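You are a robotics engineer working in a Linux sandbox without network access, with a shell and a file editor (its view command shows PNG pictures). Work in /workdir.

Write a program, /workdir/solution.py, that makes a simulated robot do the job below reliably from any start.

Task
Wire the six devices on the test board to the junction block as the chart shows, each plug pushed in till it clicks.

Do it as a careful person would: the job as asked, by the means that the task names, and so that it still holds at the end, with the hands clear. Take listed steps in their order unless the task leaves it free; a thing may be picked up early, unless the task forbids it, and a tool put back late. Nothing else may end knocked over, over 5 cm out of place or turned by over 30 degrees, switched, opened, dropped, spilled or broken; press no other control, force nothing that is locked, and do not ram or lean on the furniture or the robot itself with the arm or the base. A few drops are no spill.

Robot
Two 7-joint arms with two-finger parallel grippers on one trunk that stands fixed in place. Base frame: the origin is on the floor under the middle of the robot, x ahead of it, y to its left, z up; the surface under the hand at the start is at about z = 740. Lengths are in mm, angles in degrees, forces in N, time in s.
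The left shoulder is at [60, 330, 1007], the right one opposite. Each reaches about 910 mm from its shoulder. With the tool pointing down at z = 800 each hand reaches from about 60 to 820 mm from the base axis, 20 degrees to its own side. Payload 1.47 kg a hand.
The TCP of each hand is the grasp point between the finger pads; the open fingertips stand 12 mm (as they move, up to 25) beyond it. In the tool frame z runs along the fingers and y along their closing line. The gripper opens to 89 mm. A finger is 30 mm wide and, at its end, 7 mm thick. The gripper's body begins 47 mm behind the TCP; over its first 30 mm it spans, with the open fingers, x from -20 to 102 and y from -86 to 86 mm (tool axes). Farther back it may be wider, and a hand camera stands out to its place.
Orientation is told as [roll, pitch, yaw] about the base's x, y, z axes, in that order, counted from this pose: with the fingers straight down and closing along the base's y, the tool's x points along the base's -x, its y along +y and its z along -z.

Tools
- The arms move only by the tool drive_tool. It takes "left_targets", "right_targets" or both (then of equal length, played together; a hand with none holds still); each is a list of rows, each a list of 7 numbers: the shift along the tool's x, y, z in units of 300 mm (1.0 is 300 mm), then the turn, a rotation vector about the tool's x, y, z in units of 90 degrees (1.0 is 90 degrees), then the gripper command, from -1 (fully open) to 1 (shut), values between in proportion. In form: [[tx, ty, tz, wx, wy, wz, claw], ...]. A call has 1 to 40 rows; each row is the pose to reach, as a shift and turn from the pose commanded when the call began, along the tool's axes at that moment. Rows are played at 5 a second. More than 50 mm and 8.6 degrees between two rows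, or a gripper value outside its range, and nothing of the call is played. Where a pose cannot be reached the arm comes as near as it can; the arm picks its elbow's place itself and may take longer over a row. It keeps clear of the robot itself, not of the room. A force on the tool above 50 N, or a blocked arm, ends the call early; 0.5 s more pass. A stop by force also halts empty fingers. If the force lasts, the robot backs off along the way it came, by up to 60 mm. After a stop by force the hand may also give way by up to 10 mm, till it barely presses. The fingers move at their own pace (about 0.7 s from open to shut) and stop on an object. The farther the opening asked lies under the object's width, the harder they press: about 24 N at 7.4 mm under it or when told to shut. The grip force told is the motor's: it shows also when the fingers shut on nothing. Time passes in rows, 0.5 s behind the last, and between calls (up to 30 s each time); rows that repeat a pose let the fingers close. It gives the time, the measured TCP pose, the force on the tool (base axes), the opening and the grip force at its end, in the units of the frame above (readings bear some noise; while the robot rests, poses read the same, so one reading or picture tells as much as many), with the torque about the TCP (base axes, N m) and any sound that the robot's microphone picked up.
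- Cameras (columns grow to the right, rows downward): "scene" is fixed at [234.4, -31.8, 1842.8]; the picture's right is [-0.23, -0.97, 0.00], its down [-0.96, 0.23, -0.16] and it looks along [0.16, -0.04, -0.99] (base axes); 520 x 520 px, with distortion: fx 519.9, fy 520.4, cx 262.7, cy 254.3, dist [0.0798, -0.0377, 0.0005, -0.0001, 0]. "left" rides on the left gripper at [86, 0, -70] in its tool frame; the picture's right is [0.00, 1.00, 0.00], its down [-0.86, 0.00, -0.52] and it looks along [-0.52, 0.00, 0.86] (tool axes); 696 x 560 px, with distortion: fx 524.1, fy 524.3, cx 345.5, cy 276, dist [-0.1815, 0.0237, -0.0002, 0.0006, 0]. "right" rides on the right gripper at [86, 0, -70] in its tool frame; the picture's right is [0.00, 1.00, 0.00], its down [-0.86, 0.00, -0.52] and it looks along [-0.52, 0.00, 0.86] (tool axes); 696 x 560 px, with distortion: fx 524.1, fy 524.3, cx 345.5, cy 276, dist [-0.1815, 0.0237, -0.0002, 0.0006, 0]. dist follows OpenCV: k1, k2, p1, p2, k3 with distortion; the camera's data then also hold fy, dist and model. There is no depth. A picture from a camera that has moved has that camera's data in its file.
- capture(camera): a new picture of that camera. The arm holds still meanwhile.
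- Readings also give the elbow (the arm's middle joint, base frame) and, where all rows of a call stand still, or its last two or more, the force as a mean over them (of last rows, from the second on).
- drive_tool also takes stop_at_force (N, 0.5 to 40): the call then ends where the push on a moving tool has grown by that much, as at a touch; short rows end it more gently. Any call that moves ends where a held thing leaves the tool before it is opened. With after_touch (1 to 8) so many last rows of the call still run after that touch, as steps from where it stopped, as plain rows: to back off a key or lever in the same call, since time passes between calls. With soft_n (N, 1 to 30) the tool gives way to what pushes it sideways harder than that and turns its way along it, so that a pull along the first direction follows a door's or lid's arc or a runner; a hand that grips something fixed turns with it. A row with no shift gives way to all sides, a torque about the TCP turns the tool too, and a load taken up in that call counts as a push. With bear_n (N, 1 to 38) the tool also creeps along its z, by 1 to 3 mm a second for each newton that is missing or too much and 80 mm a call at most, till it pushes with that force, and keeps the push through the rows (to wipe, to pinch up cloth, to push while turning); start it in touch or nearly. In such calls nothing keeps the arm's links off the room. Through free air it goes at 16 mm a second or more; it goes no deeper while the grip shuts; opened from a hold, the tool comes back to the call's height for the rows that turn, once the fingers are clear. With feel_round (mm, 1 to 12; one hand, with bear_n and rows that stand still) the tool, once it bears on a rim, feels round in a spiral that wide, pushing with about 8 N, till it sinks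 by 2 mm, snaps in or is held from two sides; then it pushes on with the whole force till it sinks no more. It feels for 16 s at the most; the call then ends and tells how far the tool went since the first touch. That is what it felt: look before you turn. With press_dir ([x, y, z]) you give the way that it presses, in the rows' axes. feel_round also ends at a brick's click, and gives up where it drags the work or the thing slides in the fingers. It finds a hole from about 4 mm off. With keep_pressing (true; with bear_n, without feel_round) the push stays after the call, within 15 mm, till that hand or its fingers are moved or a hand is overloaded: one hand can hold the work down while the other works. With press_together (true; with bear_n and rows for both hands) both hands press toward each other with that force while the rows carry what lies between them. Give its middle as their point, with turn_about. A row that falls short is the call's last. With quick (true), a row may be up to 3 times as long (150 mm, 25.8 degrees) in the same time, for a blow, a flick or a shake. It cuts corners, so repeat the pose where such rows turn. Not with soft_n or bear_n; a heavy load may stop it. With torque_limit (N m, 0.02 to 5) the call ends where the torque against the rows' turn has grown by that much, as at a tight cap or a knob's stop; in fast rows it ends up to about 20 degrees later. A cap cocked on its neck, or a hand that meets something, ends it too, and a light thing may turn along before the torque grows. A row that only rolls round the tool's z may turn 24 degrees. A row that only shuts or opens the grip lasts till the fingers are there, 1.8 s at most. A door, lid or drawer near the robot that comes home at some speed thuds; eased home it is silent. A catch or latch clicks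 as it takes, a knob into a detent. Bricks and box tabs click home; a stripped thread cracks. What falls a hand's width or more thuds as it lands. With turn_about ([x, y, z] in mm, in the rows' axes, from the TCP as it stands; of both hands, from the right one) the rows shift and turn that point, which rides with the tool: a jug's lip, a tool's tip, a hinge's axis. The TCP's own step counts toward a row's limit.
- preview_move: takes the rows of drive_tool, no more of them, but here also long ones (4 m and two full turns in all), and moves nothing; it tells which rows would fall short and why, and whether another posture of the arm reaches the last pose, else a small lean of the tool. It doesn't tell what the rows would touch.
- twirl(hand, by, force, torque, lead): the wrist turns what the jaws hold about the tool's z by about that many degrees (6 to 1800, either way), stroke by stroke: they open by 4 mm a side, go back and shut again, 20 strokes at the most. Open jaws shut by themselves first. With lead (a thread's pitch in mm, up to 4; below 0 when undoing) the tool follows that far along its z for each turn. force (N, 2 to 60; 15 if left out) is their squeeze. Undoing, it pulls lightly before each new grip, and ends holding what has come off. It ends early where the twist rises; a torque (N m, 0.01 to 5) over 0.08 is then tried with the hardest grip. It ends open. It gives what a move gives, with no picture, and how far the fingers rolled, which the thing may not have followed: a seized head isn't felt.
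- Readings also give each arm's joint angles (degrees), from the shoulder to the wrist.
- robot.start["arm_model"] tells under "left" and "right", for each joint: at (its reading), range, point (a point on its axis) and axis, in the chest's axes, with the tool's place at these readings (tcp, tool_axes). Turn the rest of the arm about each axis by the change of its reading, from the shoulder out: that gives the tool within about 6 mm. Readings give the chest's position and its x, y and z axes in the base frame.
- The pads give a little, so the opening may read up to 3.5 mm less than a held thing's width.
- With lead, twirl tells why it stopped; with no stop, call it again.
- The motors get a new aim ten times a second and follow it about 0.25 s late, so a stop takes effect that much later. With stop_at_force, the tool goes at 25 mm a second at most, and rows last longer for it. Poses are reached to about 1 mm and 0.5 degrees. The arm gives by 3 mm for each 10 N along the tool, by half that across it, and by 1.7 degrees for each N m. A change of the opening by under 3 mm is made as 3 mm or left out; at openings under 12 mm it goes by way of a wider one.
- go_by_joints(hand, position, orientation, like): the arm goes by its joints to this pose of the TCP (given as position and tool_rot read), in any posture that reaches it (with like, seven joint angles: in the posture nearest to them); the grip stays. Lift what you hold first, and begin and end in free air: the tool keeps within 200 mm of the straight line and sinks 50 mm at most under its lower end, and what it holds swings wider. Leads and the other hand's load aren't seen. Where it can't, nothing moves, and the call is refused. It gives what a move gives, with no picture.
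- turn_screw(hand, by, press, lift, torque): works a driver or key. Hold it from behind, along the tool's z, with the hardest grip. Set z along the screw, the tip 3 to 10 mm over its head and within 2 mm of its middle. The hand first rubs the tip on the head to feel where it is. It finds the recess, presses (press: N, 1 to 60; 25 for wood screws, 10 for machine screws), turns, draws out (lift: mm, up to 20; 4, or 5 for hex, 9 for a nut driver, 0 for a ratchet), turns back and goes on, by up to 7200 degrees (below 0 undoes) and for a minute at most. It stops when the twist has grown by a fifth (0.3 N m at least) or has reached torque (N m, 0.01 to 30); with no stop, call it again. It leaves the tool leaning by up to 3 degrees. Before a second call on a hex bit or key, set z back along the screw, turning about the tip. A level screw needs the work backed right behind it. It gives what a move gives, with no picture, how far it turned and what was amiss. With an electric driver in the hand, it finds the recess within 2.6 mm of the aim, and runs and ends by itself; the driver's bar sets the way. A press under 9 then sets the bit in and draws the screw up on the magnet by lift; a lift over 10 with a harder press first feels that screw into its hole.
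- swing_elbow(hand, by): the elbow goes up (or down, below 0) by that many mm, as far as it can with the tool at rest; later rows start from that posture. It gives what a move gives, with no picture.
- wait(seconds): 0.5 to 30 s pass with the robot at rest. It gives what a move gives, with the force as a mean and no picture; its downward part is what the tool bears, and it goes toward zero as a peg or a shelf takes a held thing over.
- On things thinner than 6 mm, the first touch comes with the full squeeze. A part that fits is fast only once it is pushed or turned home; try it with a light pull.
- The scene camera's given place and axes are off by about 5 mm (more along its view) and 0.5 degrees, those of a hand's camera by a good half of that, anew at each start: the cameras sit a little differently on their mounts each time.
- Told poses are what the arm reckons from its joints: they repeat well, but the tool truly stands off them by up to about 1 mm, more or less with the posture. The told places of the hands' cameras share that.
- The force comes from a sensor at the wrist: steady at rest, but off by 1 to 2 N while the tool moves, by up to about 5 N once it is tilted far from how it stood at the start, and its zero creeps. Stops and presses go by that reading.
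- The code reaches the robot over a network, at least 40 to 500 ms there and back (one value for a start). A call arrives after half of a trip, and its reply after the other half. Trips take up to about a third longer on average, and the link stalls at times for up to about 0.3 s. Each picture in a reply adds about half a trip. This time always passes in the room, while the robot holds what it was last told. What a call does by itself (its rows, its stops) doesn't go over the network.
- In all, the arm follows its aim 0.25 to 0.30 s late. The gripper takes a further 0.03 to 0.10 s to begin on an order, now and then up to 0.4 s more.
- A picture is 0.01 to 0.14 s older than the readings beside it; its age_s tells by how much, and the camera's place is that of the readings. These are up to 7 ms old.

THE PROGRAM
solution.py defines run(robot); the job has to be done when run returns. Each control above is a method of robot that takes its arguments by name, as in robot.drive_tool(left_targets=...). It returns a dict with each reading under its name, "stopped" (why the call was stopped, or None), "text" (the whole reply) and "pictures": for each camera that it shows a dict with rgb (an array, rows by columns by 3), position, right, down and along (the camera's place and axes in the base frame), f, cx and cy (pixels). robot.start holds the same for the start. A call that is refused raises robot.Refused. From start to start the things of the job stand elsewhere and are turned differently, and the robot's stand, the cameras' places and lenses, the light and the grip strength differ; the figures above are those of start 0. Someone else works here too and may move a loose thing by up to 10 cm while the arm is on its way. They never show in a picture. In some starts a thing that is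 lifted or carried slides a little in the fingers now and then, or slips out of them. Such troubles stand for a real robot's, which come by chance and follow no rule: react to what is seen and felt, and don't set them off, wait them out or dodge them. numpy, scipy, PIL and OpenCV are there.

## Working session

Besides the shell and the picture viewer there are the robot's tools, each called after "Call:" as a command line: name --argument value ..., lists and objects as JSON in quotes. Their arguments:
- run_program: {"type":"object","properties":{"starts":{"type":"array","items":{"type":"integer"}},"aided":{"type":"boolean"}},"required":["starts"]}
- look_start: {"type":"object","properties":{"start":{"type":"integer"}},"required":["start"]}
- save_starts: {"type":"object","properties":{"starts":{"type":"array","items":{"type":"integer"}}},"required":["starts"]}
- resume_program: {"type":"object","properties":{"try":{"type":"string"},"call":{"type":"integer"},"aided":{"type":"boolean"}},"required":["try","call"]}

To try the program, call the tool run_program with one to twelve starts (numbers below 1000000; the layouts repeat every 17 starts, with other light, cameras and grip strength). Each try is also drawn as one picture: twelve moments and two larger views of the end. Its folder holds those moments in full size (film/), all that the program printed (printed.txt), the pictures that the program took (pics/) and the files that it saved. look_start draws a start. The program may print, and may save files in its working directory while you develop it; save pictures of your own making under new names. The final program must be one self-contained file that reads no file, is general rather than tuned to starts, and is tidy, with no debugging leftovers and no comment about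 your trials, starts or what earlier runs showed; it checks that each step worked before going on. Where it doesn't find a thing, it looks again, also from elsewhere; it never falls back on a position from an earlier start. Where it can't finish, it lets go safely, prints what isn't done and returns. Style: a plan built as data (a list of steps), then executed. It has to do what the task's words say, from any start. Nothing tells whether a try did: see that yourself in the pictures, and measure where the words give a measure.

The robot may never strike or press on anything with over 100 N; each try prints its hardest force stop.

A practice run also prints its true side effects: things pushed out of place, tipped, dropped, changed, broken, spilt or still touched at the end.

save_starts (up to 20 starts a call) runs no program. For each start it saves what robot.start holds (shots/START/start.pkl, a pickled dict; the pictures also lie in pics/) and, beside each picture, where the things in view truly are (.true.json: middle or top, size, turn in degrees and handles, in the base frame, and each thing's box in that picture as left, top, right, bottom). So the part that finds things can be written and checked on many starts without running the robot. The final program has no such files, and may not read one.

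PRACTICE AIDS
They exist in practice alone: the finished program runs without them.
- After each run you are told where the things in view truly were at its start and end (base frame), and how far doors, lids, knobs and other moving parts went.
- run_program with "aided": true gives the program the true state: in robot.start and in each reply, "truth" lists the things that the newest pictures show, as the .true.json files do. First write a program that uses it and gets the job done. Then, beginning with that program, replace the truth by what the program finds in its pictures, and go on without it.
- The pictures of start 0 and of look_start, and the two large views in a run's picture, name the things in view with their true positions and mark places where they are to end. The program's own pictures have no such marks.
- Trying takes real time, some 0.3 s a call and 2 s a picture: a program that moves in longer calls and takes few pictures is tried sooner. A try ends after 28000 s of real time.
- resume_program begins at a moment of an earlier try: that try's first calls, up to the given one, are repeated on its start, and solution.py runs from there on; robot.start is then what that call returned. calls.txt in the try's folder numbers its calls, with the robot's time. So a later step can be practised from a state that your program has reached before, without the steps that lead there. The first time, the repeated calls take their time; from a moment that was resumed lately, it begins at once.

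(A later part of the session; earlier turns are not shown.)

```bash
cd /workdir; cat src/40_hand.py src/45_ways.py
```

```text
# ---------------------------------------------------------------- the arms

# How far from its shoulder a hand picks things up with ease.
EASY_REACH = 680.0


class ArmModel:
    """An arm's kinematics, to foresee its postures and choose those that keep clear of the joints' ends."""

    def __init__(self, model, chest):
        self.rest = np.radians(model["at"])
        self.limits = np.radians(model["range"]).T
        self.points = np.array(model["point"]) + chest
        self.axes = np.array([unit(axis) for axis in model["axis"]])
        self.tcp = np.array(model["tcp"]) + chest
        self.tool = Rotation.from_matrix(np.transpose(model["tool_axes"])).as_matrix()
        self.shoulder = self.points[0]

    def forward(self, joints):
        """The joints' places and axes, the TCP and the tool's axes."""
        turns = Rotation.from_rotvec(self.axes * (joints - self.rest)[:, None]).as_matrix()
        turn, shift, points, axes = np.eye(3), np.zeros(3), [], []
        for point, axis, own_turn in zip(self.points, self.axes, turns):
            points.append(turn @ point + shift)
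            axes.append(turn @ axis)
            shift = shift + turn @ (point - own_turn @ point)
            turn = turn @ own_turn
        return np.array(points), np.array(axes), turn @ self.tcp + shift, turn @ self.tool

    def step(self, joints, aim, wish=np.zeros(7)):
        """The least change of the joints that takes the tool toward an aim, apart from a wished change."""
        points, axes, tcp, tool = self.forward(joints)
        jacobian = np.hstack([np.cross(axes, tcp - points) / 1000, axes]).T
        miss = np.append((aim.place - tcp) / 1000, Rotation.from_matrix(aim.axes @ tool.T).as_rotvec())
        change = jacobian.T @ np.linalg.solve(jacobian @ jacobian.T + 1e-4 * np.eye(6), miss - jacobian @ wish)
        return np.clip(joints + change + wish, *self.limits)

    def ease(self, joints, aim):
        """About how many degrees are left till a joint's end or a stretched arm, or till the table or the trunk."""
        points, _, tcp, _ = self.forward(joints)
        elbow, wrist = points[3], points[5]
        return min(np.degrees(np.min(np.abs(joints - self.limits))), 40.0 - 5.0 * np.linalg.norm(aim.place - tcp),
                   (elbow[2] - TABLE_Z - 200.0) / 4.0, (wrist[2] - TABLE_Z - 80.0) / 3.0,
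                   (np.linalg.norm(elbow[:2] - TRUNK) - 100.0) / 5.0, np.degrees(joints[3]) - 38.0)

    def ease_along(self, joints, poses):
        """The least ease on a path; the arm follows it with the least change of its joints."""
        least = self.ease(joints, poses[0])
        for start, end in zip(poses, poses[1:]):
            for share in np.linspace(0.0, 1.0, 2 + int(start.rows_to(end, 200.0)))[1:]:
                aim = start.toward(end, share)
                joints = self.step(self.step(joints, aim), aim)
                least = min(least, self.ease(joints, aim))
                if least <= 0.0:
                    return least
        return least

    def posture(self, pose, swivel):
        """Joint angles for a pose, with the wrist unwound and the elbow swivelled outward by an angle."""
        joints = np.radians([0.0, 40.0, 0.0, 90.0, 0.0, 50.0, 0.0])
        first = Pose(self.forward(joints)[2], 0.0, 0.0)
        for share in np.clip(np.linspace(-0.3, 1.2, 32), 0.0, 1.0):
            wish = 0.4 * (np.radians(swivel) - joints[2]) * np.eye(7)[2]
            joints = self.step(joints, first.toward(pose, share), wish)
        return self.step(joints, pose)

    def best_posture(self, poses):
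        """The posture to begin a path in, and the least ease that it leads to."""
        best, most = None, -np.inf
        for swivel in (0.0, 45.0, -30.0, 70.0, 90.0, 110.0, 130.0):
            joints = self.posture(poses[0], swivel)
            ease = min(self.ease_along(joints, poses), 20.0)
            if ease > most + 2.0:
                best, most = joints, ease
            if most >= 18.0:
                break
        return best, most


class Hand:
    """One arm with its gripper and camera."""

    def __init__(self, robot, side):
        self.robot, self.side = robot, side
        self.outward = 1.0 if side == "left" else -1.0
        self.arm = ArmModel(robot.start["arm_model"][side], np.array(robot.start["chest position"]))
        self.reply = robot.start
        self.mount_error = np.zeros(6)
        self.board = None
        self.opening = FULL_OPENING
        self.sounds = ""
        self.rest = Pose(np.array([380.0, self.outward * 540.0, TABLE_Z + 330.0]), self.outward * 20.0, CAMERA_LEAN)
        self.pose = Pose(self.place, 0.0, 0.0)
        self.resume_from_readings()

    def reading(self, name):
        return np.array(self.reply[f"{self.side}_{name}"])

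    @property
    def place(self):
        return self.reading("position")

    @property
    def force(self):
        return self.reading("ft_force")

    @property
    def width(self):
        return float(self.reading("width"))

    @property
    def holds(self):
        return self.opening == 0.0 and self.width > 1.5

    @property
    def axes(self):
        return Rotation.from_euler("xyz", self.reading("tool_rot"), degrees=True).as_matrix() @ FINGERS_DOWN

    def resume_from_readings(self):
        """Take the measured pose as the commanded one, as the robot does after a stop."""
        axes = self.aimed_axes = self.axes
        azimuth = self.pose.azimuth + wrap(azimuth_of(axes[:, 1]) + 90.0 - self.pose.azimuth)
        self.pose = Pose(self.place, azimuth, np.degrees(np.arctan2(axes[2, 0], -axes[2, 2])))

    def heading(self, point):
        return azimuth_of(point - self.arm.shoulder)

    def stretch(self, point):
        """How far a point lies beyond the arm's easy reach."""
        return max(np.linalg.norm(point - self.arm.shoulder) - EASY_REACH, 0.0)

    def reaches(self, poses, least_ease=5.0):
        return self.arm.best_posture(poses)[1] > least_ease

    def play(self, poses, **options):
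        """Play poses as rows; True if all of them were played."""
        claw = 1.0 - 2.0 * self.opening / FULL_OPENING
        for first in range(0, len(poses), 40):
            part, back = poses[first:first + 40], self.aimed_axes.T
            rows = [[*(back @ (pose.place - self.pose.place) / 300.0),
                     *(Rotation.from_matrix(back @ pose.axes).as_rotvec(degrees=True) / 90.0), claw]
                    for pose in part]
            try:
                self.reply = self.robot.drive_tool(**{f"{self.side}_targets": np.array(rows).tolist()}, **options)
            except self.robot.Refused as refusal:
                raise Trouble(f"a move of the {self.side} hand was refused ({refusal})") from refusal
            self.pose, self.aimed_axes = part[-1], part[-1].axes
            self.sounds += "".join(line for line in self.reply["text"].splitlines() if line.startswith("heard"))
            if self.reply["stopped"] or "out of reach" in self.reply["text"]:
                self.resume_from_readings()
                return False
        return True

    def path(self, waypoints, speed, ramp=3):
        """Rows through the waypoints at no more than this speed (mm/s), which builds up over some rows."""
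        corners = [self.pose, *waypoints]
        lengths = [max(start.rows_to(end, speed), 1e-3) for start, end in zip(corners, waypoints)]
        ends = np.cumsum([0.0, *lengths])
        count = int(np.ceil(ends[-1] + ramp - 1.0)) if ends[-1] > 0.5 else 1
        pace = np.minimum(np.minimum(np.arange(1, count + 1), np.arange(count, 0, -1)), ramp)
        rows = []
        for along in np.cumsum(pace) / pace.sum() * ends[-1]:
            leg = min(np.searchsorted(ends, along) - 1, len(lengths) - 1)
            rows.append(corners[leg].toward(corners[leg + 1], (along - ends[leg]) / lengths[leg]))
        return rows

    def move(self, *waypoints, speed=220.0, ramp=3, opening=None, settle=0):
        """Go through the waypoints and rest for some rows; where the body is in the way, raise the elbow."""
        if opening is not None:
            self.opening = opening
        for lift in (100.0, None):
            if self.play(self.path(waypoints, speed, ramp) + [waypoints[-1]] * settle):
                return
            if not lift or "robot's body" not in self.reply["text"]:
                raise Trouble(f"the {self.side} hand did not arrive ({self.reply['stopped'] or 'out of reach'})")
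            with suppress(self.robot.Refused):
                self.reply = self.robot.swing_elbow(hand=self.side, by=lift)

    def touch(self, goal, force=3.0):
        """Creep toward the goal; True if something is met on the way."""
        return not self.play(self.path([goal], 11.0, 1), stop_at_force=force)

    def grip(self, opening):
        """Set the fingers and tell the opening that they came to."""
        self.opening = opening
        self.play([self.pose])
        return self.width

    def swing(self, pose, joints):
        """Go through free air by the joints; False if the arm finds no way."""
        orientation = Rotation.from_matrix(pose.axes @ FINGERS_DOWN.T).as_euler("xyz", degrees=True)
        try:
            self.reply = self.robot.go_by_joints(hand=self.side, position=pose.place.tolist(),
                                                 orientation=orientation.tolist(), like=np.degrees(joints).tolist())
        except self.robot.Refused:
            return False
        self.pose = pose
        self.resume_from_readings()
        return True

    def swing_to(self, pose, *ahead):
        """Go to a pose, into a posture that suits the poses ahead; if need be, by way of a plain pose."""
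        joints, _ = self.arm.best_posture([pose, *ahead])
        if not self.swing(pose, joints):
            plain = Pose(np.array([420.0, self.outward * 330.0, TABLE_Z + 330.0]), 0.0, 0.0)
            self.swing(plain, self.arm.posture(plain, 0.0))
            if not self.swing(pose, joints):
                self.move(pose)

    def prepare(self, *ahead):
        """Change the posture where the present one would not do for the poses ahead."""
        path = [self.pose, *ahead]
        ease = self.arm.ease_along(np.radians(self.reading("joint angles")), path)
        if ease < 12.0:
            joints, most = self.arm.best_posture(path)
            if most > ease + 3.0:
                self.swing(self.pose, joints)

    def rise(self):
        if self.place[2] < TRAVEL_Z - 10.0:
            self.move(self.pose.at_height(TRAVEL_Z))

    @property
    def parked(self):
        return np.linalg.norm(self.place - self.rest.place) < 20.0

    def park(self):
        if not self.parked:
            self.rise()
            self.swing_to(self.rest)

    def picture(self):
        return self.robot.capture(camera=self.side)["pictures"][self.side]

    def look(self):
        return View(self.picture(), self.mount_error, self.width)


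# ---------------------------------------------------------------- grips and ways

# The fingers take a plug at a slant, with the camera on the side of its cable. Raising the
# fingers by a right angle then stands the plug on its nose, and the wrist stays clear of the table.
PICK_TILT, PLUG_IN_TILT, CARRY_TILT = -20.0, 70.0, 50.0
NOSE_IN_TOOL = np.array([-26.9, 0.0, 33.1])
RELEASE_OPENING = 22.0
SEAT_DEPTH = 10.0
# At this height a lead's second plug hangs clear of the table, so far ahead of the TCP.
HANGING_Z, HANGING_AHEAD = TABLE_Z + 460.0, 70.0
# How far from its shoulder a hand can let a lead hang.
HANGING_REACH = 600.0
# It is lowered onto the table at one distance from the socket, and drawn to the other.
LANDING_DISTANCE, TAIL_DISTANCE = 280.0, 235.0
# How far from its socket the free plug of a lead can be taken without a pull.
SLACK_DISTANCE = 290.0
# Speeding up over one period of the hanging lead keeps it from swinging.
SWING_ROWS = 6
# The lower rim of the camera and of the gripper's body, in the tool's axes.
GRIPPER_RIM = np.array([(x, y, -47.0) for x, half in ((102.0, 25.0), (60.0, 25.0), (20.0, 60.0), (-20.0, 60.0))
                        for y in (-half, 0.0, half)])


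@dataclass
class Grip:
    """A way to take a lying plug: the tool's tilt and turn from the plug's azimuth, and the fingers' height."""
    hand: Hand
    part: Part = BODY
    tilt: float = PICK_TILT
    turn: float = 180.0
    height: float = 0.6

    def pose(self, plug):
        """The fingers round the plug, with their lowest corner just on the table."""
        heading = self.hand.heading(plug.middle)
        azimuth = heading + wrap(plug.azimuth + self.turn - heading)
        sine, cosine = np.sin(np.radians(abs(self.tilt))), np.cos(np.radians(self.tilt))
        to_axis = FINGER_REACH - (PLUG_RADIUS - FINGER_HALF_WIDTH * sine) / cosine
        spot = plug.middle + self.part.along * level(plug.azimuth)
        return Pose(spot - to_axis * tool_axes(azimuth, self.tilt)[:, 2], azimuth, self.tilt)

    def way(self, plug):
        pose = self.pose(plug)
        return [pose.shifted(130.0 * UP), pose, pose.shifted(100.0 * UP)]

    def close_look(self, plug):
        heading = self.hand.heading(plug.middle)
        azimuth = heading + np.clip(self.pose(plug).azimuth - heading, -130.0, 130.0)
        return looking_at(plug.middle, 280.0, azimuth, 20.0)

    def hits(self, plug, margin=0.0):
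        """Whether the gripper would meet the devices or the plugs in them."""
        pose = self.pose(plug)
        ahead, left, up = self.hand.board.from_base(pose.place + GRIPPER_RIM @ pose.axes.T).T
        return np.any((ahead > np.where(up < 62.0, -40.0, -24.0) - margin) & (ahead < PLATE_BACK + margin)
                      & (np.abs(left) < PLATE_END + margin) & (up < 110.0))


@dataclass
class Hold:
    """How a plug sits in the fingers: its shift toward the wrist and along the tool's y, and its pitch."""
    inward: float = 0.0
    aside: float = 0.0
    pitch: float = 0.0

    @property
    def tilt(self):
        """The tool's tilt that stands the plug upright."""
        return PLUG_IN_TILT - self.pitch

    @property
    def axes(self):
        """In the tool's axes: toward the wrist, aside, and toward the plug's nose."""
        return tool_axes(0.0, self.tilt).T * [-1.0, -1.0, -1.0]

    @property
    def nose(self):
        pivot = NOSE_IN_TOOL - 32.0 * Hold().axes[:, 2]
        return pivot + self.axes @ [self.inward, self.aside, 32.0]

    def nose_of(self, hand):
        """Where the plug's nose is, by the hand's measured pose."""
        return hand.place + hand.axes @ self.nose

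    def nose_at(self, place, azimuth, lean=0.0):
        """The pose that has the plug's nose at a place, and the plug upright but for a lean."""
        return Pose(place - tool_axes(azimuth, self.tilt - lean) @ self.nose, azimuth, self.tilt - lean)


def see_hold(hand, view):
    """Measure how the plug sits in the fingers, by the rims round it."""
    light = np.log(cv2.GaussianBlur(view.rgb.astype(np.float32).mean(axis=-1), (0, 0), 0.8) + 10.0)
    along, radius, in_view, *lighter = PLUG_RIMS.T[..., None]
    angles = np.radians(in_view * np.linspace(-1.0, 1.0, 7))
    shifts = grid(np.zeros(3), 6.0, 2.4, 0.2)[:, ::2].reshape(-1, 1, 3)
    holds, scores = [Hold(pitch=pitch) for pitch in np.arange(-18.0, 18.1, 0.5)], []
    for hold in holds:
        sides = []
        for size in (radius - 0.35, radius + 0.35):
            rims = np.dstack(np.broadcast_arrays(size * np.cos(angles), size * np.sin(angles),
                                                 along - PLUG_HALF_LENGTH))
            points = hold.nose + (rims.reshape(-1, 3) + shifts) @ hold.axes.T
            sides.append(view.sample(hand.place + points @ hand.axes.T, light))
        edges = np.tanh((sides[1] - sides[0]) / 0.15).reshape(-1, *angles.shape)
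        scores.append(np.maximum(edges * lighter[0], edges * lighter[1]).mean(axis=(1, 2))
                      - 0.003 * abs(hold.pitch) - 0.004 * np.linalg.norm(shifts[:, 0], axis=1))
    i, j = np.unravel_index(np.argmax(scores), np.shape(scores))
    log("HOLD", np.array([*shifts[j, 0, :2], holds[i].pitch]), round(float(-scores[i][j]), 2))
    if scores[i][j] < 0.42:
        raise Trouble("the plug has moved in the fingers")
    return Hold(*shifts[j, 0, :2], holds[i].pitch)


def way_in(hand, socket):
    """Poses of approach, hover, seat and retreat; the tool is turned outward to ease the wrist."""
    azimuth = hand.board.yaw + hand.outward * (20.0 if socket in PORTS else 30.0)
    mouth, hold = hand.board.socket(socket), Hold()
    seat = hold.nose_at(mouth - SEAT_DEPTH * UP, azimuth)
    back = seat.shifted(-28.0 * seat.axes[:, 2])
    away = Pose(back.place + 140.0 * UP - 50.0 * level(azimuth), azimuth, CARRY_TILT - 10.0)
    return [hold.nose_at(mouth + 100.0 * UP, azimuth, PLUG_IN_TILT - CARRY_TILT),
            hold.nose_at(mouth + 42.0 * UP, azimuth), seat, back, away]


def hanging_over(spot, azimuth):
    return Pose(spot - HANGING_AHEAD * level(azimuth), azimuth, CARRY_TILT).at_height(HANGING_Z)


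def way_up(hand, place):
    """The pose that lifts a lead from a place till it hangs free, clear of the board and within reach."""
    ahead, left, _ = hand.board.from_base(place)
    spot = hand.board.to_base([np.clip(ahead, -190.0, -130.0), left, 0.0])
    x, y, _ = hand.arm.shoulder
    leeway = np.sqrt(max(HANGING_REACH ** 2 - (spot[0] - x) ** 2, 0.0))
    spot[1] = np.clip(spot[1], y - leeway, y + leeway)
    return replace(hanging_over(spot, hand.heading(spot) + hand.outward * 30.0), tilt=CAMERA_LEAN)


def way_along(grip, plug, left):
    """Poses that let a hanging lead down and trail it toward the hand's side, and how its held part then lies."""
    start, end = (grip.hand.board.to_base([-180.0, left + grip.hand.outward * outward, PLUG_RADIUS])
                  for outward in (-30.0, 300.0))
    place = replace(plug, middle=end)
    return [replace(grip.pose(place), place=start).at_height(HANGING_Z), grip.way(place)[0]], place


@dataclass
class Lay:
    """How a link is begun: which hand takes a plug to which socket, and which way the tail is laid from there."""
    hand: Hand
    colour: str
    socket: str
    direction: float

    def on_table(self, distance, turn=0.0):
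        foot = np.append(self.hand.board.socket(self.socket)[:2], PLUG_Z)
        return foot + distance * level(self.direction + self.hand.outward * turn)

    @property
    def tail(self):
        """How the second plug comes to lie; the bend of its cable turns it a little."""
        return Plug(self.on_table(TAIL_DISTANCE, -5.0), self.direction + self.hand.outward * 19.0, self.colour)

    def way_down(self):
        """Poses that land the hanging plug and then draw it toward the socket, so that the cable stays straight."""
        approach = way_in(self.hand, self.socket)[0]
        over = hanging_over(self.on_table(LANDING_DISTANCE), approach.azimuth)
        return [over, *(over.toward(approach, share).at_height(TABLE_Z + height)
                        for share, height in ((0.0, 425.0), (0.08, 395.0), (0.15, 340.0))), approach]

    def way_from(self, place):
        return [way_up(self.hand, place), *self.way_down(), *way_in(self.hand, self.socket)[1:]]


# ---------------------------------------------------------------- handling a plug

# The steps of pushing a plug home: the force, and how far the hand leans ahead to free a plug that sticks.
PUSHES = ((7.0, 0.0), (12.0, 0.0), (16.0, 0.0), (19.0, 0.0), (20.5, 0.0), (20.5, 1.5), (20.5, -1.5),
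          (21.0, 3.0), (21.0, -3.0), (24.0, 0.0), (27.0, 0.0), (30.0, 0.0))
# The tries at a socket: how far ahead of it the nose comes down, to shove aside a cable that lies across it,
# and where the plug is aimed, ahead and to the left of the socket as seen.
AIMS = ((0.0, 0.0, 0.0), (12.0, 0.0, 0.0), (-12.0, 0.0, 0.0), (12.0, -1.7, 0.0), (-12.0, 1.7, 0.0),
        (12.0, 0.0, 1.7), (-12.0, 0.0, -1.7))


def shut_on(hand, part):
    if not part.width - 3.5 < hand.grip(0.0) < BODY.width + 2.6:
        hand.grip(part.opening)
        raise Trouble("the fingers did not close on a plug")


def take(grip, plug, lift):
    """Feel for the table beside a plug, shut the fingers and lift it."""
    hand, pose = grip.hand, grip.pose(plug)
    hand.move(grip.way(plug)[0], pose.shifted(22.0 * UP), opening=grip.part.opening)
    if not hand.touch(pose.shifted(-4.0 * UP)) or hand.place[2] > pose.place[2] + grip.height + 2.0:
        raise Trouble("the fingers did not come down on the table")
    hand.play([hand.pose.at_height(max(hand.pose.place[2] + 0.6, pose.place[2] + grip.height - 1.0))])
    shut_on(hand, grip.part)
    hand.move(pose.shifted(lift * UP))


def set_down(grip, plug):
    """Carry the held plug round the board, lay it on the table like the given one, and let go."""
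    hand, pose = grip.hand, grip.pose(plug)
    way = [pose.at_height(hand.place[2]), pose.shifted(25.0 * UP)]
    if hand.board.spans(np.linspace(hand.place, pose.place, 30), 25.0).any():
        too_far = max(hand.board.from_base(hand.place)[0] + 125.0, 0.0)
        way.insert(0, hand.pose.shifted(-too_far * level(hand.board.yaw)))
    hand.move(*way, speed=150.0)
    hand.touch(pose.shifted(-4.0 * UP))
    hand.play([hand.pose.shifted(1.0 * UP)])
    hand.grip(grip.part.opening)
    hand.rise()


def press(hand, hold, mouth, free, push, lean=0.0):
    """One step toward pushing the held plug down with a force; free is the force that was read in free air.

    The arm gives way along the tool's x and in its tilt, so the push is built up against both.
    The step also yields to the sideways force, and keeps the fingers over the socket.
    """
    azimuth, force = hand.pose.azimuth, hand.force - free
    ahead, aside, stiff = level(azimuth), level(azimuth + 90.0), tool_axes(azimuth, hold.tilt)[:, 0]
    aim = (hand.pose.place + hand.pose.axes @ hold.nose
           + np.clip(0.7 * ((mouth - hold.nose_of(hand)) @ ahead + lean), -4.0, 4.0) * ahead
           + np.clip(0.3 * (force @ aside), -2.0, 2.0) * aside
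           + np.clip(0.8 * (force[2] - push), -5.0, 20.0) * stiff)
    hand.play([hold.nose_at(aim, azimuth, 0.08 * push)] * 3)
    log("PUSH", push, lean, (np.array([ahead, aside, UP]) @ (hold.nose_of(hand) - mouth)).round(1), (np.array([ahead, aside, UP]) @ (hand.force - free)).round(1), hand.sounds)


def push_home(hand, hold, mouth):
    """Line the held plug up with the socket under it and push it in, harder step by step; True if it clicks."""
    aim, azimuth = mouth + 5.0 * UP, hand.pose.azimuth
    for _ in range(4):
        hand.move(hold.nose_at(aim, azimuth), speed=60.0, settle=2)
        miss = (mouth - hold.nose_of(hand)) * [1.0, 1.0, 0.0]
        if np.linalg.norm(miss) < 0.45:
            break
        aim += 0.8 * miss
    free, hand.sounds = hand.force, ""
    hand.move(hold.nose_at(aim - 8.0 * UP, azimuth), speed=15.0)
    depths = []
    for push, lean in PUSHES:
        press(hand, hold, mouth, free, push, lean)
        depths.append(mouth[2] - hold.nose_of(hand)[2])
        on_the_rim = len(depths) == 3 and depths[2] < max(depths[0] + 1.0, 2.0)
        if "snap" in hand.sounds or on_the_rim or depths[-1] > SEAT_DEPTH + 1.5:
            break
    press(hand, hold, mouth, free, 4.0)
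    return "snap" in hand.sounds


def plug_in(hand, socket):
    """Bring the held plug over a socket, aim it by sight and push it home."""
    approach, hover, seat, back, away = way_in(hand, socket)
    hand.move(approach, speed=150.0)
    hand.prepare(hover, seat, back, away)
    for shove, ahead, left in AIMS:
        hand.move(hover, speed=120.0, settle=2)
        view = hand.look()
        hold, ring = see_hold(hand, view), find_ring(view, hand.board.socket(socket), 3.0)
        log("RING", socket, None if ring is None else (ring - hand.board.socket(socket)).round(1))
        mouth = hand.board.socket(socket) if ring is None else ring
        if shove:
            hand.move(*(hold.nose_at(mouth + hand.board.axes @ [share * shove, 0.0, height], hover.azimuth)
                        for share, height in ((1.0, 25.0), (1.0, 2.5), (-0.5, 2.5))), speed=25.0)
        if push_home(hand, hold, mouth + hand.board.axes @ [ahead, left, 0.0]):
            return
        slid = hold.nose_of(hand)[2] < mouth[2] - SEAT_DEPTH
        hand.move(hand.pose.shifted(22.0 * UP), speed=40.0)
        if slid:
            break
    raise Trouble(f"the plug did not click into the {socket}")


def back_off(hand, socket):
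    """Let go of the plug in a socket, and draw the fingers away from it."""
    *_, seat, back, away = way_in(hand, socket)
    hand.grip(RELEASE_OPENING)
    hand.move(hand.pose.shifted(back.place - seat.place), away, speed=150.0)


def take_in_socket(hand, socket, shift=np.zeros(3)):
    """Shut the fingers on the plug in a socket, from the end of the way in; tell the force in free air."""
    *_, seat, back, _ = (pose.shifted(shift) for pose in way_in(hand, socket))
    hand.move(back, speed=120.0, opening=RELEASE_OPENING + 3.0, settle=2)
    free = hand.force
    try:
        if hand.touch(seat, 12.0) and np.linalg.norm(hand.place - seat.place) > 5.0:
            raise Trouble(f"the fingers do not get round the plug in the {socket}")
        shut_on(hand, BODY)
    except Trouble:
        hand.move(back, speed=60.0)
        raise
    return free


def unplug(hand, socket):
    approach, hover, seat, *_ = way_in(hand, socket)
    take_in_socket(hand, socket)
    hand.move(seat.shifted(12.0 * seat.axes[:, 0]), hover, speed=25.0)
    hand.move(approach)


def push_again(hand, socket, lean):
    """Take a plug that has risen and leans in its socket, set it upright and push it home."""
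    hold, mouth, azimuth, rise = Hold(inward=2.5), hand.board.socket(socket), hand.pose.azimuth, 4.0
    free, hand.sounds = take_in_socket(hand, socket, 0.6 * lean + hold.inward * level(azimuth) + rise * UP), ""
    hand.move(hold.nose_at(mouth - (SEAT_DEPTH - rise) * UP, azimuth), speed=15.0)
    for push in PUSHES[:7]:
        press(hand, hold, mouth, free, *push)
        if "snap" in hand.sounds or hand.width < BODY.width - 3.5:
            break
    press(hand, hold, mouth, free, 4.0)
    back_off(hand, socket)
```

View /workdir/runs/031_start89/film.png

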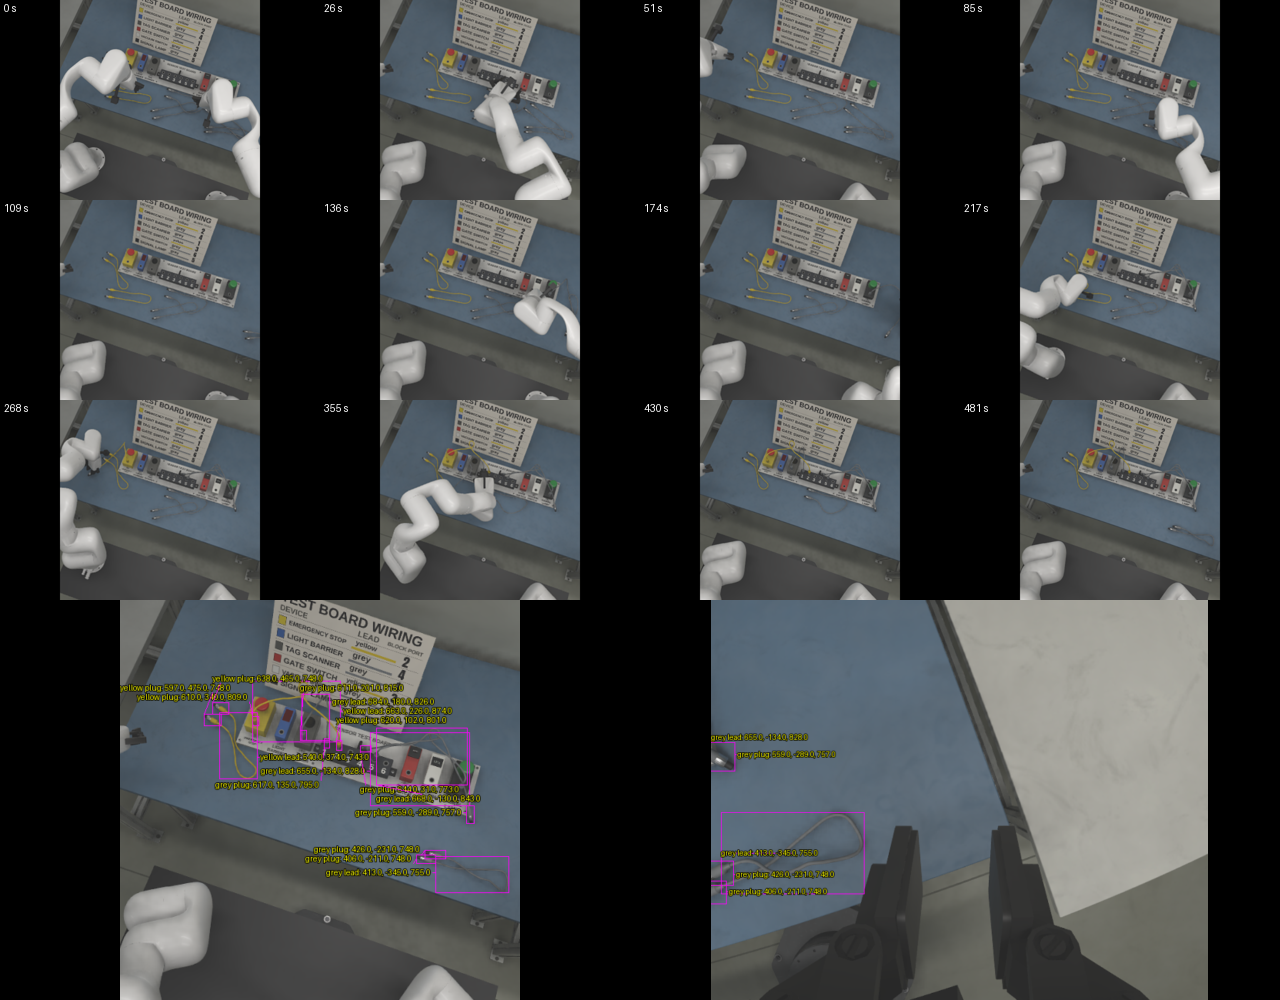

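```bash
cd /workdir; cat src/25_map.py; ls runs/031_start89/film runs/031_start89/pics | tail -30 | tr '\n' ' '
```

```text
class TableMap:
    """What the pictures so far tell of the table: where loose plugs lie, and where it is bare."""
    STEP = 2.0

    def __init__(self, board):
        self.board = board
        self.points = grid(np.array([board.origin[0] - 100.0, board.origin[1], TABLE_Z + 2.0]), 320, 760, self.STEP)
        self.bare, self.yellow = np.zeros((2, *self.points.shape[:2]), bool)
        self.plugs = []

    def update(self, view):
        """Take in a view, and tell the plugs that it shows."""
        table, shown = TableView(view), view.shows(self.points)
        if not shown.any():
            return []
        self.bare[shown] = table.covered(self.points)[shown] < 0.45
        self.yellow[shown] = view.sample(self.points, table.yellow)[shown] > 0.3
        low, high = self.points[shown].min(axis=0), self.points[shown].max(axis=0)
        found = table.plugs(self.board, (low + high) / 2, *(high - low)[:2] / 2)
        unseen = [plug for plug in self.plugs if not view.shows(grid(plug.middle, 35, 35, 35)).all()
                  and not any(plug.overlaps(other) for other in found)]
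        self.plugs = unseen + found
        return found

    def lookup(self, values, points, order=1):
        """The values of an array over the map at some points; zero off the map."""
        places = np.moveaxis((points - self.points[0, 0])[..., :2] / self.STEP, -1, 0)
        return ndimage.map_coordinates(values, places, output=float, order=order)

    def bare_without(self, plug):
        """Where the table will be bare once a plug's lead is lifted, as far as that lead can be told from others."""
        wide = ndimage.binary_dilation(ndimage.binary_opening(~self.bare, np.ones((17, 17))), iterations=2)
        leads, _ = ndimage.label(ndimage.binary_dilation(~self.bare & ~wide), np.ones((3, 3)))
        own, *others = (self.lookup(leads, one.middle[None], 0)[0] for one in (plug, *self.plugs))
        return self.bare | (leads == own) if own > 0 and others.count(own) <= 2 else self.bare

    def bulky(self):
        """Where things lie that are thicker than a cable."""
        return ndimage.binary_dilation(ndimage.binary_opening(~self.bare, np.ones((5, 5))), None, 5, ~self.bare)

    def clearance(self, bare):
        """How far each point of the map is from the nearest one that is not bare."""
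        return ndimage.distance_transform_edt(bare) * self.STEP

    def crowding(self, plug, part, taken):
        """The share of the fingers' room on both sides of a plug's part that is taken."""
        along, across = level(plug.azimuth), level(plug.azimuth + 90.0)
        strips = [grid(plug.middle + part.along * along + side * (part.opening + FINGER_THICKNESS) / 2 * across,
                       FINGER_HALF_WIDTH + 3.0, 4.0, 2.0, along, across) for side in (-1.0, 1.0)]
        return self.lookup(taken, np.array(strips)).mean()

    def cable_stretches(self, colour):
        """Straight stretches of cable with room for the fingers, told like plugs; those far from the board first."""
        ahead = self.board.from_base(self.points)[..., 0]
        coloured = ndimage.binary_dilation(self.yellow, iterations=2) == (colour == "yellow")
        cable, taken = np.float32(~self.bare & coloured), np.float32(~self.bare)
        offsets, stretches = grid(np.zeros(3), 32, 32, self.STEP), []
        for azimuth in np.arange(0.0, 180.0, 10.0):
            along, across = np.abs(offsets @ level(azimuth)), np.abs(offsets @ level(azimuth + 90.0))
            line, sides = (along < 20.0) & (across < 1.5), (along < 20.0) & (across > 7.0) & (across < 22.0)
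            score = cv2.filter2D(cable, -1, line / line.sum()) - 5.0 * cv2.filter2D(taken, -1, sides / sides.sum())
            for i, j in np.argwhere((score > 0.8) & (ahead < PLATE_FRONT - 30.0)):
                middle = np.append(self.points[i, j, :2], PLUG_Z)
                stretches.append(Plug(middle, azimuth, colour, score[i, j] - ahead[i, j] / 500))
        return distinct(stretches)

    def overhangs(self, colour, leads):
        """Whether one of so many loose leads has no plug on the table, while a cable runs out over the table's edge."""
        in_front = self.board.from_base(self.points)[..., 0] < PLATE_FRONT - 100.0
        off_table = ndimage.binary_opening(~self.bare, np.ones((17, 17))) & in_front
        plugs = [plug.middle for plug in self.plugs if plug.colour == colour]
        if np.sum(self.lookup(off_table, np.reshape(plugs, (-1, 3))) == 0.0) > 2 * (leads - 1):
            return False
        return any(self.lookup(off_table, stretch.middle + np.outer([-40.0, 40.0], level(stretch.azimuth))).any()
                   for stretch in self.cable_stretches(colour))

    def forget(self, plug):
        """Take a plug's lead off the map, as it is lifted."""
        self.bare = self.bare_without(plug)
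        self.plugs = [other for other in self.plugs if not other.overlaps(plug)]
210_right.json 210_right.png 215_left.json 215_left.png 229_left.json 229_left.png 244_left.json 244_left.png 253_left.json 253_left.png 267_left.json 267_left.png 270_right.json 270_right.png 274_left.json 274_left.png 277_right.json 277_right.png 279_scene.json 279_scene.png 281_right.json 281_right.png 283_right.json 283_right.png 286_left.json 286_left.png 288_left.json 288_left.png 307_scene.json 307_scene.png 
```

```bash
cd /workdir; ls runs/031_start89/film; sed -n 20,135p runs/031_start89/log.txt | grep -v PUSH | cut -c1-135
```

```text
00_0s.png
01_26s.png
02_51s.png
03_85s.png
04_109s.png
05_136s.png
06_174s.png
07_217s.png
08_268s.png
09_355s.png
10_430s.png
11_481s.png
20 calibrate<carry_out L t40/75 [582.5 258.8 910. ] [   0   31 -160] F [ 0.1 -0.2 -0.1] w 88.8 j [ 35   3 -26 134 -41  21  66] 
21 calibrate<carry_out capture left
22 calibrate<carry_out L t42/80 [539.6 132.4 858.4] [   1   60 -160] F [-0.1 -0.9  1. ] w 88.8 j [ 56  13 -21 135 -99  43 144] 
23 calibrate<carry_out capture left
24 rise<bring L t44/85 [539.6 133.5 929.7] [   0   60 -160] F [ 0.3 -0.2  0.3] w 88.8 j [ 56   2 -20 136 -91  45 130] 
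25 swing<swing_to L t45/88 [ 530.4   51.  1021.2] [   0   68 -180] F [0.2 0.2 0.4] w 88.8 j [  37   -6    2  135 -104   38  125] 
26 read_chart<carry_out capture left
27 swing<swing_to L t47/93 [ 494.7  161.3 1022. ] [  0  68 179] F [0.4 0.  0.6] w 88.8 j [  24  -25    1  150 -117   25  130] 
28 read_chart<carry_out capture left
29 swing<swing_to L t51/101 [ 473.2  470.6 1075.5] [   0   20 -180] F [0.4 0.1 0. ] w 88.8 j [-19 -23  -3 128   7  56 -24] 
30 survey<begin capture left
31 swing<swing_to L t54/109 [ 443.1  189.9 1075.6] [   0   20 -180] F [0.3 0.1 0.6] w 88.8 j [ 19 -28   4 132  -7  58  26] 
32 survey<begin capture left
33 swing<swing_to L t57/115 [ 379.8  540.1 1069.6] [   0   31 -160] F [0.5 0.1 0.2] w 88.8 j [-30 -42  -6 147   5  45 -18] 
34 swing<swing_to R t59/119 [ 443.7  -88.9 1075.3] [  0  20 180] F [0.3 0.1 1. ] w 88.8 j [ 32 -18   5 123 -12  60  42] 
35 survey<begin capture right
36 swing<swing_to R t62/125 [ 473.9 -370.  1076.1] [   0   20 -180] F [0.3 0.1 0.5] w 88.8 j [ -5 -28  -1 132   2  56  -7] 
37 survey<begin capture right
CHOOSE Link(device='signal lamp', colour='grey', port='port 5') right [ 531.6 -185.6] signal lamp [ 502.9 -449.1] -122 -62 12
38 swing<swing_to R t67/136 [ 533.3 -182.4  929.6] [ 0 20 69] F [ 0.5 -0.3  0. ] w 88.8 j [ 24  18   0 100 -14  77 140] 
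39 bring<look_for R t67/138 [ 531.8 -181.6  927.5] [ 0 20 69] F [ 0.6 -0.1  0.2] w 88.8 j [ 24  18   0 100 -14  77 140] 
40 look_for<pick_up capture right
FOUND True (array([0., 3.]), 0, 'crowd', np.float64(0.04), 'hits', np.False_)
SHIFT right [ 531.7 -182.6] 69 [379.5 -83.9] 102 -33.0 0.0 180.0 [0.04, 0.33, 0.04]
41 take<lift R t71/145 [ 518.7 -213.5  787.5] [ 0  0 69] F [0.2 0.1 0.5] w 15.5 j [ 16  17  -2 128   1  35 125] 
42 touch<take R t74/150 [ 519.4 -212.8  765. ] [ 0  0 69] F [0.2 0.  0.2] w 15.5 j [ 16  21  -2 128   1  32 125] ["stopped in row 12 (r
43 take<lift R t75/153 [ 519.2 -213.   769.2] [ 0  0 69] F [-0.1 -0.3 -0.1] w 15.5 j [ 16  20  -2 128   1  32 125] 
44 grip<shut_on R t76/156 [ 519.3 -212.7  769.2] [ 0  0 69] F [ 0.2 -0.1 -0.2] w 3.6 j [ 16  20  -2 128   1  32 125] 
45 take<lift R t77/161 [ 519.7 -213.6  815.3] [ 0  0 69] F [ 0.1 -0.2 -0.3] w 3.6 j [ 16  14  -2 127   1  39 125] 
46 set_down<lay_down R t80/173 [ 385.9 -116.8  789.7] [  0   0 102] F [ 0.1 -0.3 -0.2] w 3.6 j [ 25   5   8 145  -2  30 112] 
47 touch<set_down R t82/181 [ 386.1 -117.1  779.2] [  0   0 102] F [ 0.1 -0.5  0.7] w 3.6 j [ 25   7   8 146  -2  28 113] ["stopped in 
48 set_down<lay_down R t82/184 [ 386.  -117.2  780. ] [  0   0 102] F [ 0.  -0.2 -0.3] w 3.6 j [ 25   6   8 146  -2  28 113] 
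49 grip<set_down R t83/186 [ 386.1 -117.2  780.1] [  0   0 102] F [ 0.3 -0.1 -0.1] w 15.8 j [ 25   6   8 146  -2  28 113] 
50 rise<set_down R t85/190 [ 385.4 -117.1  930.1] [  0   0 102] F [-0.1 -0.1  0.1] w 15.8 j [ 25 -13   8 137   2  56 110] 
51 swing<swing_to R t87/193 [378.9 -80.1 929.9] [  0  20 102] F [ 0.6 -0.2  0.7] w 15.8 j [ 72  -1 -25 124 -18  70 133] 
52 bring<look_for R t88/195 [379.  -81.6 927.5] [  0  20 102] F [0.5 0.  0.6] w 88.8 j [ 72  -1 -25 125 -18  70 133] 
53 look_for<pick_up capture right
FOUND True (array([3., 4.]), -10, 'crowd', np.float64(0.0), 'hits', np.False_)
54 take<lift R t92/201 [383.3 -91.7 790.2] [  0 -20  92] F [ 0.3 -0.2 -0.3] w 27.7 j [ 89   8 -56 147  56  29  72] 
55 touch<take R t95/206 [383.2 -91.9 768.7] [  0 -20  92] F [-0.1 -0.5  0.4] w 27.7 j [ 85  14 -51 145  66  31  64] ["stopped in row 12
56 take<lift R t96/207 [383.1 -91.8 768.8] [  0 -20  92] F [-0.2 -0.2  0.4] w 27.7 j [ 85  14 -51 146  67  30  63] 
57 grip<shut_on R t97/210 [383.1 -91.8 768.9] [  0 -20  92] F [-0.3 -0.1  0.4] w 14.9 j [ 85  14 -51 146  67  30  63] 
58 take<lift R t99/216 [382.2 -91.5 868.1] [  0 -20  92] F [ 0.1  0.1 -0.9] w 14.9 j [ 80 -14 -50 149  12  32 108] 
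59 lay_and_plug_in<begin R t103/233 [ 355.   -94.5 1199.9] [   0   31 -177] F [ 0.6 -0.1  0.6] w 14.9 j [ 87 -37 -20 117 -41  86  65] 
60 lay_and_plug_in<begin R t107/248 [ 397.  -441.7 1200.6] [  0  50 150] F [1.5 0.2 1.9] w 14.9 j [ 61 -73 -24 138 -72  93  63] 
61 lay_and_plug_in<begin R t109/254 [ 397.8 -441.7 1164.9] [  0  50 150] F [1.9 0.2 1.5] w 14.9 j [ 60 -77 -26 144 -74  91  65] 
62 lay_and_plug_in<begin R t112/266 [ 414.1 -425.8 1135.3] [  0  50 150] F [ 1.6 -0.2  1.8] w 14.9 j [ 61 -76 -29 148 -77  88  70] 
63 lay_and_plug_in<begin R t116/281 [ 601.2 -235.8  926.2] [  0  50 150] F [ 1.6 -0.2  2. ] w 14.9 j [ 123  -37  -92  129 -100   69  11
64 plug_in<lay_and_plug_in R t117/283 [ 601.2 -235.8  925.8] [  0  50 150] F [ 1.5 -0.3  2.1] w 14.9 j [ 123  -37  -92  129 -100   69  
65 plug_in<lay_and_plug_in R t119/291 [ 589.2 -229.2  862.3] [ -1  70 149] F [2.9 0.2 2.7] w 14.9 j [ 145  -39 -113  136 -123   86  139
66 plug_in<lay_and_plug_in capture right
HOLD [ 4.8 -0.4 10. ] -0.71
RING signal lamp [0.6 0.  0. ]
67 push_home<half R t122/301 [ 594.6 -231.9  829.3] [  0  60 149] F [ 2.2 -0.1  2.4] w 14.9 j [ 141  -43 -112  133 -121   78  134] 
68 push_home<half R t123/304 [ 596.3 -232.5  829.1] [  0  60 149] F [2.2 0.  2.3] w 14.9 j [ 141  -44 -113  133 -121   78  134] 
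69 push_home<half R t124/307 [ 595.9 -231.6  829.3] [  0  60 149] F [2.3 0.1 2.2] w 14.9 j [ 141  -44 -112  133 -121   78  134] 
70 push_home<half R t126/311 [ 595.7 -231.5  822.4] [  0  60 150] F [ 1.8 -0.8  5.8] w 14.9 j [ 142  -44 -114  133 -122   79  134] 
71 press<push_home R t127/314 [ 595.7 -231.6  821.9] [  0  60 149] F [ 2.9 -0.6  7.6] w 14.9 j [ 142  -45 -114  133 -122   79  134] 
72 press<push_home R t128/317 [ 594.9 -230.9  819.6] [ -1  60 149] F [ 3.9 -1.4  9.9] w 14.9 j [ 143  -45 -114  133 -122   79  135] 
73 press<push_home R t130/320 [ 594.5 -230.5  818.5] [ -1  61 149] F [ 2.8 -2.4 16.4] w 14.9 j [ 143  -45 -114  133 -122   80  135] 
74 press<push_home R t131/324 [ 594.5 -230.7  815.5] [ -1  60 149] F [ 4.9 -1.9 16.3] w 14.9 j [ 143  -46 -114  133 -122   80  135] 
75 press<push_home R t132/327 [ 594.7 -230.5  814. ] [  0  60 149] F [ 3.2 -3.8 22.3] w 14.9 j [ 144  -46 -115  132 -123   80  136] ['h
76 press<push_home R t133/330 [ 594.7 -231.   814.4] [ -1  60 149] F [2.6 3.  4.1] w 14.9 j [ 143  -45 -115  133 -122   78  135] 
77 grip<back_off R t134/331 [ 594.4 -233.9  813.5] [  0  60 149] F [2.1 0.  2.5] w 21.4 j [ 143  -45 -115  133 -122   79  136] 
78 back_off<lay_and_plug_in R t136/334 [ 522.6 -190.4  959.7] [  0  40 150] F [ 1.3 -0.4  2. ] w 21.4 j [114 -39 -72 133 -83  76 109] 
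79 swing<swing_to R t141/340 [ 500.7 -451.3  929.9] [   0   20 -141] F [ 0.3 -0.3  0.7] w 21.4 j [-16  -6  -5 133  24  45 -77] 
80 bring<look_for R t142/342 [ 499.8 -450.9  926.7] [   0   20 -141] F [ 0.2 -0.4  0.2] w 88.4 j [-16  -6  -5 134  24  44 -77] 
81 look_for<pick_up capture right
FOUND True (array([-4., 22.]), -5, 'crowd', np.float64(0.15), 'hits', np.False_)
SHIFT right [ 498.5 -427.5] -146 [ 527.2 -491.4] -108 33.0 0.0 180.0 [0.12, 0.03, 0.29]
82 take<lift R t146/348 [ 471.  -445.7  787.2] [   0    0 -146] F [-0.2  0.1  0.3] w 18.5 j [-20  11   4 138  -2  31 -48] 
83 touch<take R t149/352 [ 470.9 -445.5  765.1] [   0    0 -146] F [ 0.  -0.4  0.3] w 18.5 j [-20  14   4 138  -2  28 -48] ["stopped in
84 take<lift R t150/353 [ 470.8 -445.6  769.1] [   0    0 -146] F [ 0.  -0.2 -0.1] w 18.5 j [-20  13   4 138  -2  28 -48] 
85 grip<shut_on R t151/355 [ 470.9 -445.6  769.1] [   0    0 -146] F [ 0.2 -0.4  0. ] w 8.9 j [-20  13   4 138  -2  28 -48] 
86 take<lift R t152/360 [ 471.6 -446.2  815.3] [   0    0 -146] F [ 0.3 -0.1 -0.4] w 8.9 j [-20   7   4 137  -1  36 -49] 
87 set_down<lay_down R t154/367 [ 517.2 -523.3  790.2] [   0    0 -108] F [ 0.2  0.  -0.4] w 8.9 j [-28  20   5 122  -3  37 -92] 
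88 touch<set_down R t157/378 [ 517.4 -523.5  769.4] [   0    0 -108] F [ 0.  -0.4  0.5] w 8.9 j [-27  23   4 123  -4  34 -92] ["stopped
89 set_down<lay_down R t158/380 [ 517.1 -523.3  770. ] [   0    0 -108] F [ 0.1  0.  -0.1] w 8.9 j [-28  23   5 122  -3  35 -93] 
90 grip<set_down R t159/383 [ 517.2 -523.3  770. ] [   0    0 -108] F [ 0.2 -0.3  0. ] w 17.5 j [-28  23   5 122  -3  35 -93] 
91 rise<set_down R t161/387 [ 516.4 -523.8  930. ] [   0    0 -108] F [ 0.  -0.3  0. ] w 17.5 j [-28   7   6 115  -1  58 -94] 
92 swing<swing_to R t162/388 [ 526.5 -494.9  930. ] [   0   20 -108] F [ 0.  -0.3 -0.2] w 17.5 j [ -28    9    0  113   22   63 -111] 
93 bring<look_for R t164/390 [ 526.3 -494.6  927.3] [   0   20 -108] F [ 0.2  0.1 -0.2] w 88.4 j [ -28    9    0  113   22   63 -111] 
94 look_for<pick_up capture right
FOUND True (array([-13.,   8.]), -17, 'crowd', np.float64(0.0), 'hits', np.False_)
95 take<lift R t168/398 [ 520.1 -473.7  790.5] [   0  -20 -125] F [ 0.1 -0.3 -0.2] w 28.4 j [-11  23   0 117 -24  50 -48] 
96 touch<take R t170/401 [ 520.8 -473.8  768.6] [   0  -20 -125] F [0.3 0.3 0.3] w 28.4 j [-11  26   0 117 -25  48 -47] ["stopped in ro
97 take<lift R t171/402 [ 520.8 -473.8  768.7] [   0  -20 -125] F [ 0.2 -0.3  0. ] w 28.4 j [-11  26   0 117 -25  48 -47] 
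98 grip<shut_on R t172/405 [ 520.8 -473.9  769.6] [   0  -20 -125] F [ 0.1 -0.2 -0.2] w 14.9 j [-11  26   0 117 -25  48 -47] 
99 take<lift R t174/410 [ 519.9 -474.   868.4] [   0  -20 -124] F [ 0.8 -0.1 -0.4] w 14.9 j [-11  15   1 114 -21  61 -53] 
100 plug_in<finish R t179/428 [607.5   2.1 921.3] [  0  50 160] F [ 1.7 -0.5  1.4] w 15.2 j [ 39  24   3 104 -69  47 110] 
101 plug_in<finish R t181/435 [594.8   7.1 857.8] [ -1  70 159] F [ 3.1 -0.3  2.1] w 14.9 j [ 50  35  -2 107 -93  60 140] 
102 plug_in<finish capture right
HOLD [ 0.4 -0.4 -0.5] -0.75
RING port 5 [0.1 0.1 0. ]
103 push_home<half R t183/448 [595.2   6.1 820.1] [  0  70 160] F [ 2.8 -0.1  2.8] w 14.9 j [ 51  40  -2 106 -95  61 143] 
104 push_home<half R t185/453 [597.3   6.8 820. ] [  0  70 160] F [ 2.8 -0.3  2.7] w 14.9 j [ 50  40  -2 105 -95  61 143] 
105 push_home<half R t186/459 [597.2   7.1 814.6] [  0  70 160] F [ 0.8 -1.4  7.2] w 14.9 j [ 51  41  -2 105 -95  61 144] 
106 press<push_home R t187/462 [597.6   7.  814.1] [  0  70 160] F [ 0.5 -1.6  8.7] w 14.9 j [ 50  41  -2 105 -95  61 143] 
107 press<push_home R t189/466 [597.1   6.8 812.2] [ -1  70 159] F [ 1.8 -1.1 11.9] w 14.9 j [ 51  41  -2 105 -95  61 144] 
108 press<push_home R t190/468 [597.4   6.7 812.3] [ -1  70 159] F [3.3 1.  5.6] w 14.9 j [ 50  41  -2 105 -95  60 144] 
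109 grip<back_off R t191/471 [596.8   6.  809.9] [  0  70 160] F [2.5 0.2 2.7] w 22.1 j [ 50  41  -2 105 -96  60 144] 
110 back_off<finish R t193/474 [522.9  32.4 954.8] [  0  40 160] F [ 1.3 -0.5  1.8] w 22.1 j [ 41  15   9 109 -52  53 101] 
111 swing<swing_to R t196/477 [ 474.4 -370.  1075.4] [  0  20 180] F [ 0.3 -0.5  0.6] w 22.1 j [ -5 -28  -1 132   2  56  -7] 
112 bring<survey R t198/479 [ 474.3 -368.8 1075.6] [   0   20 -180] F [ 0.3 -0.6  0.6] w 88.8 j [ -5 -28  -1 132   2  56  -7] 
113 survey<begin capture right
114 swing<swing_to R t200/485 [ 444.4  -89.4 1075.8] [  0  20 180] F [ 0.4 -0.3  0.8] w 88.8 j [ 32 -18   5 122 -12  60  41] 
115 survey<begin capture right
```

```bash
cd /workdir; python3 - <<'E'
import cv2,glob,numpy as np
fs=sorted(glob.glob('runs/031_start89/film/*'))
print(fs)
def g(i):
    im=cv2.imread(fs[i])[150:400,130:520]; return cv2.resize(np.uint8(255*(im/255.)**0.6),None,fx=1.7,fy=1.7,interpolation=cv2.INTER_CUBIC)
cv2.imwrite('tmp/v.png',np.vstack([np.hstack([g(2),g(4)]),np.hstack([g(5),g(6)])]))
E
```

```text
['runs/031_start89/film/00_0s.png', 'runs/031_start89/film/01_26s.png', 'runs/031_start89/film/02_51s.png', 'runs/031_start89/film/03_85s.png', 'runs/031_start89/film/04_109s.png', 'runs/031_start89/film/05_136s.png', 'runs/031_start89/film/06_174s.png', 'runs/031_start89/film/07_217s.png', 'runs/031_start89/film/08_268s.png', 'runs/031_start89/film/09_355s.png', 'runs/031_start89/film/10_430s.png', 'runs/031_start89/film/11_481s.png']
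```

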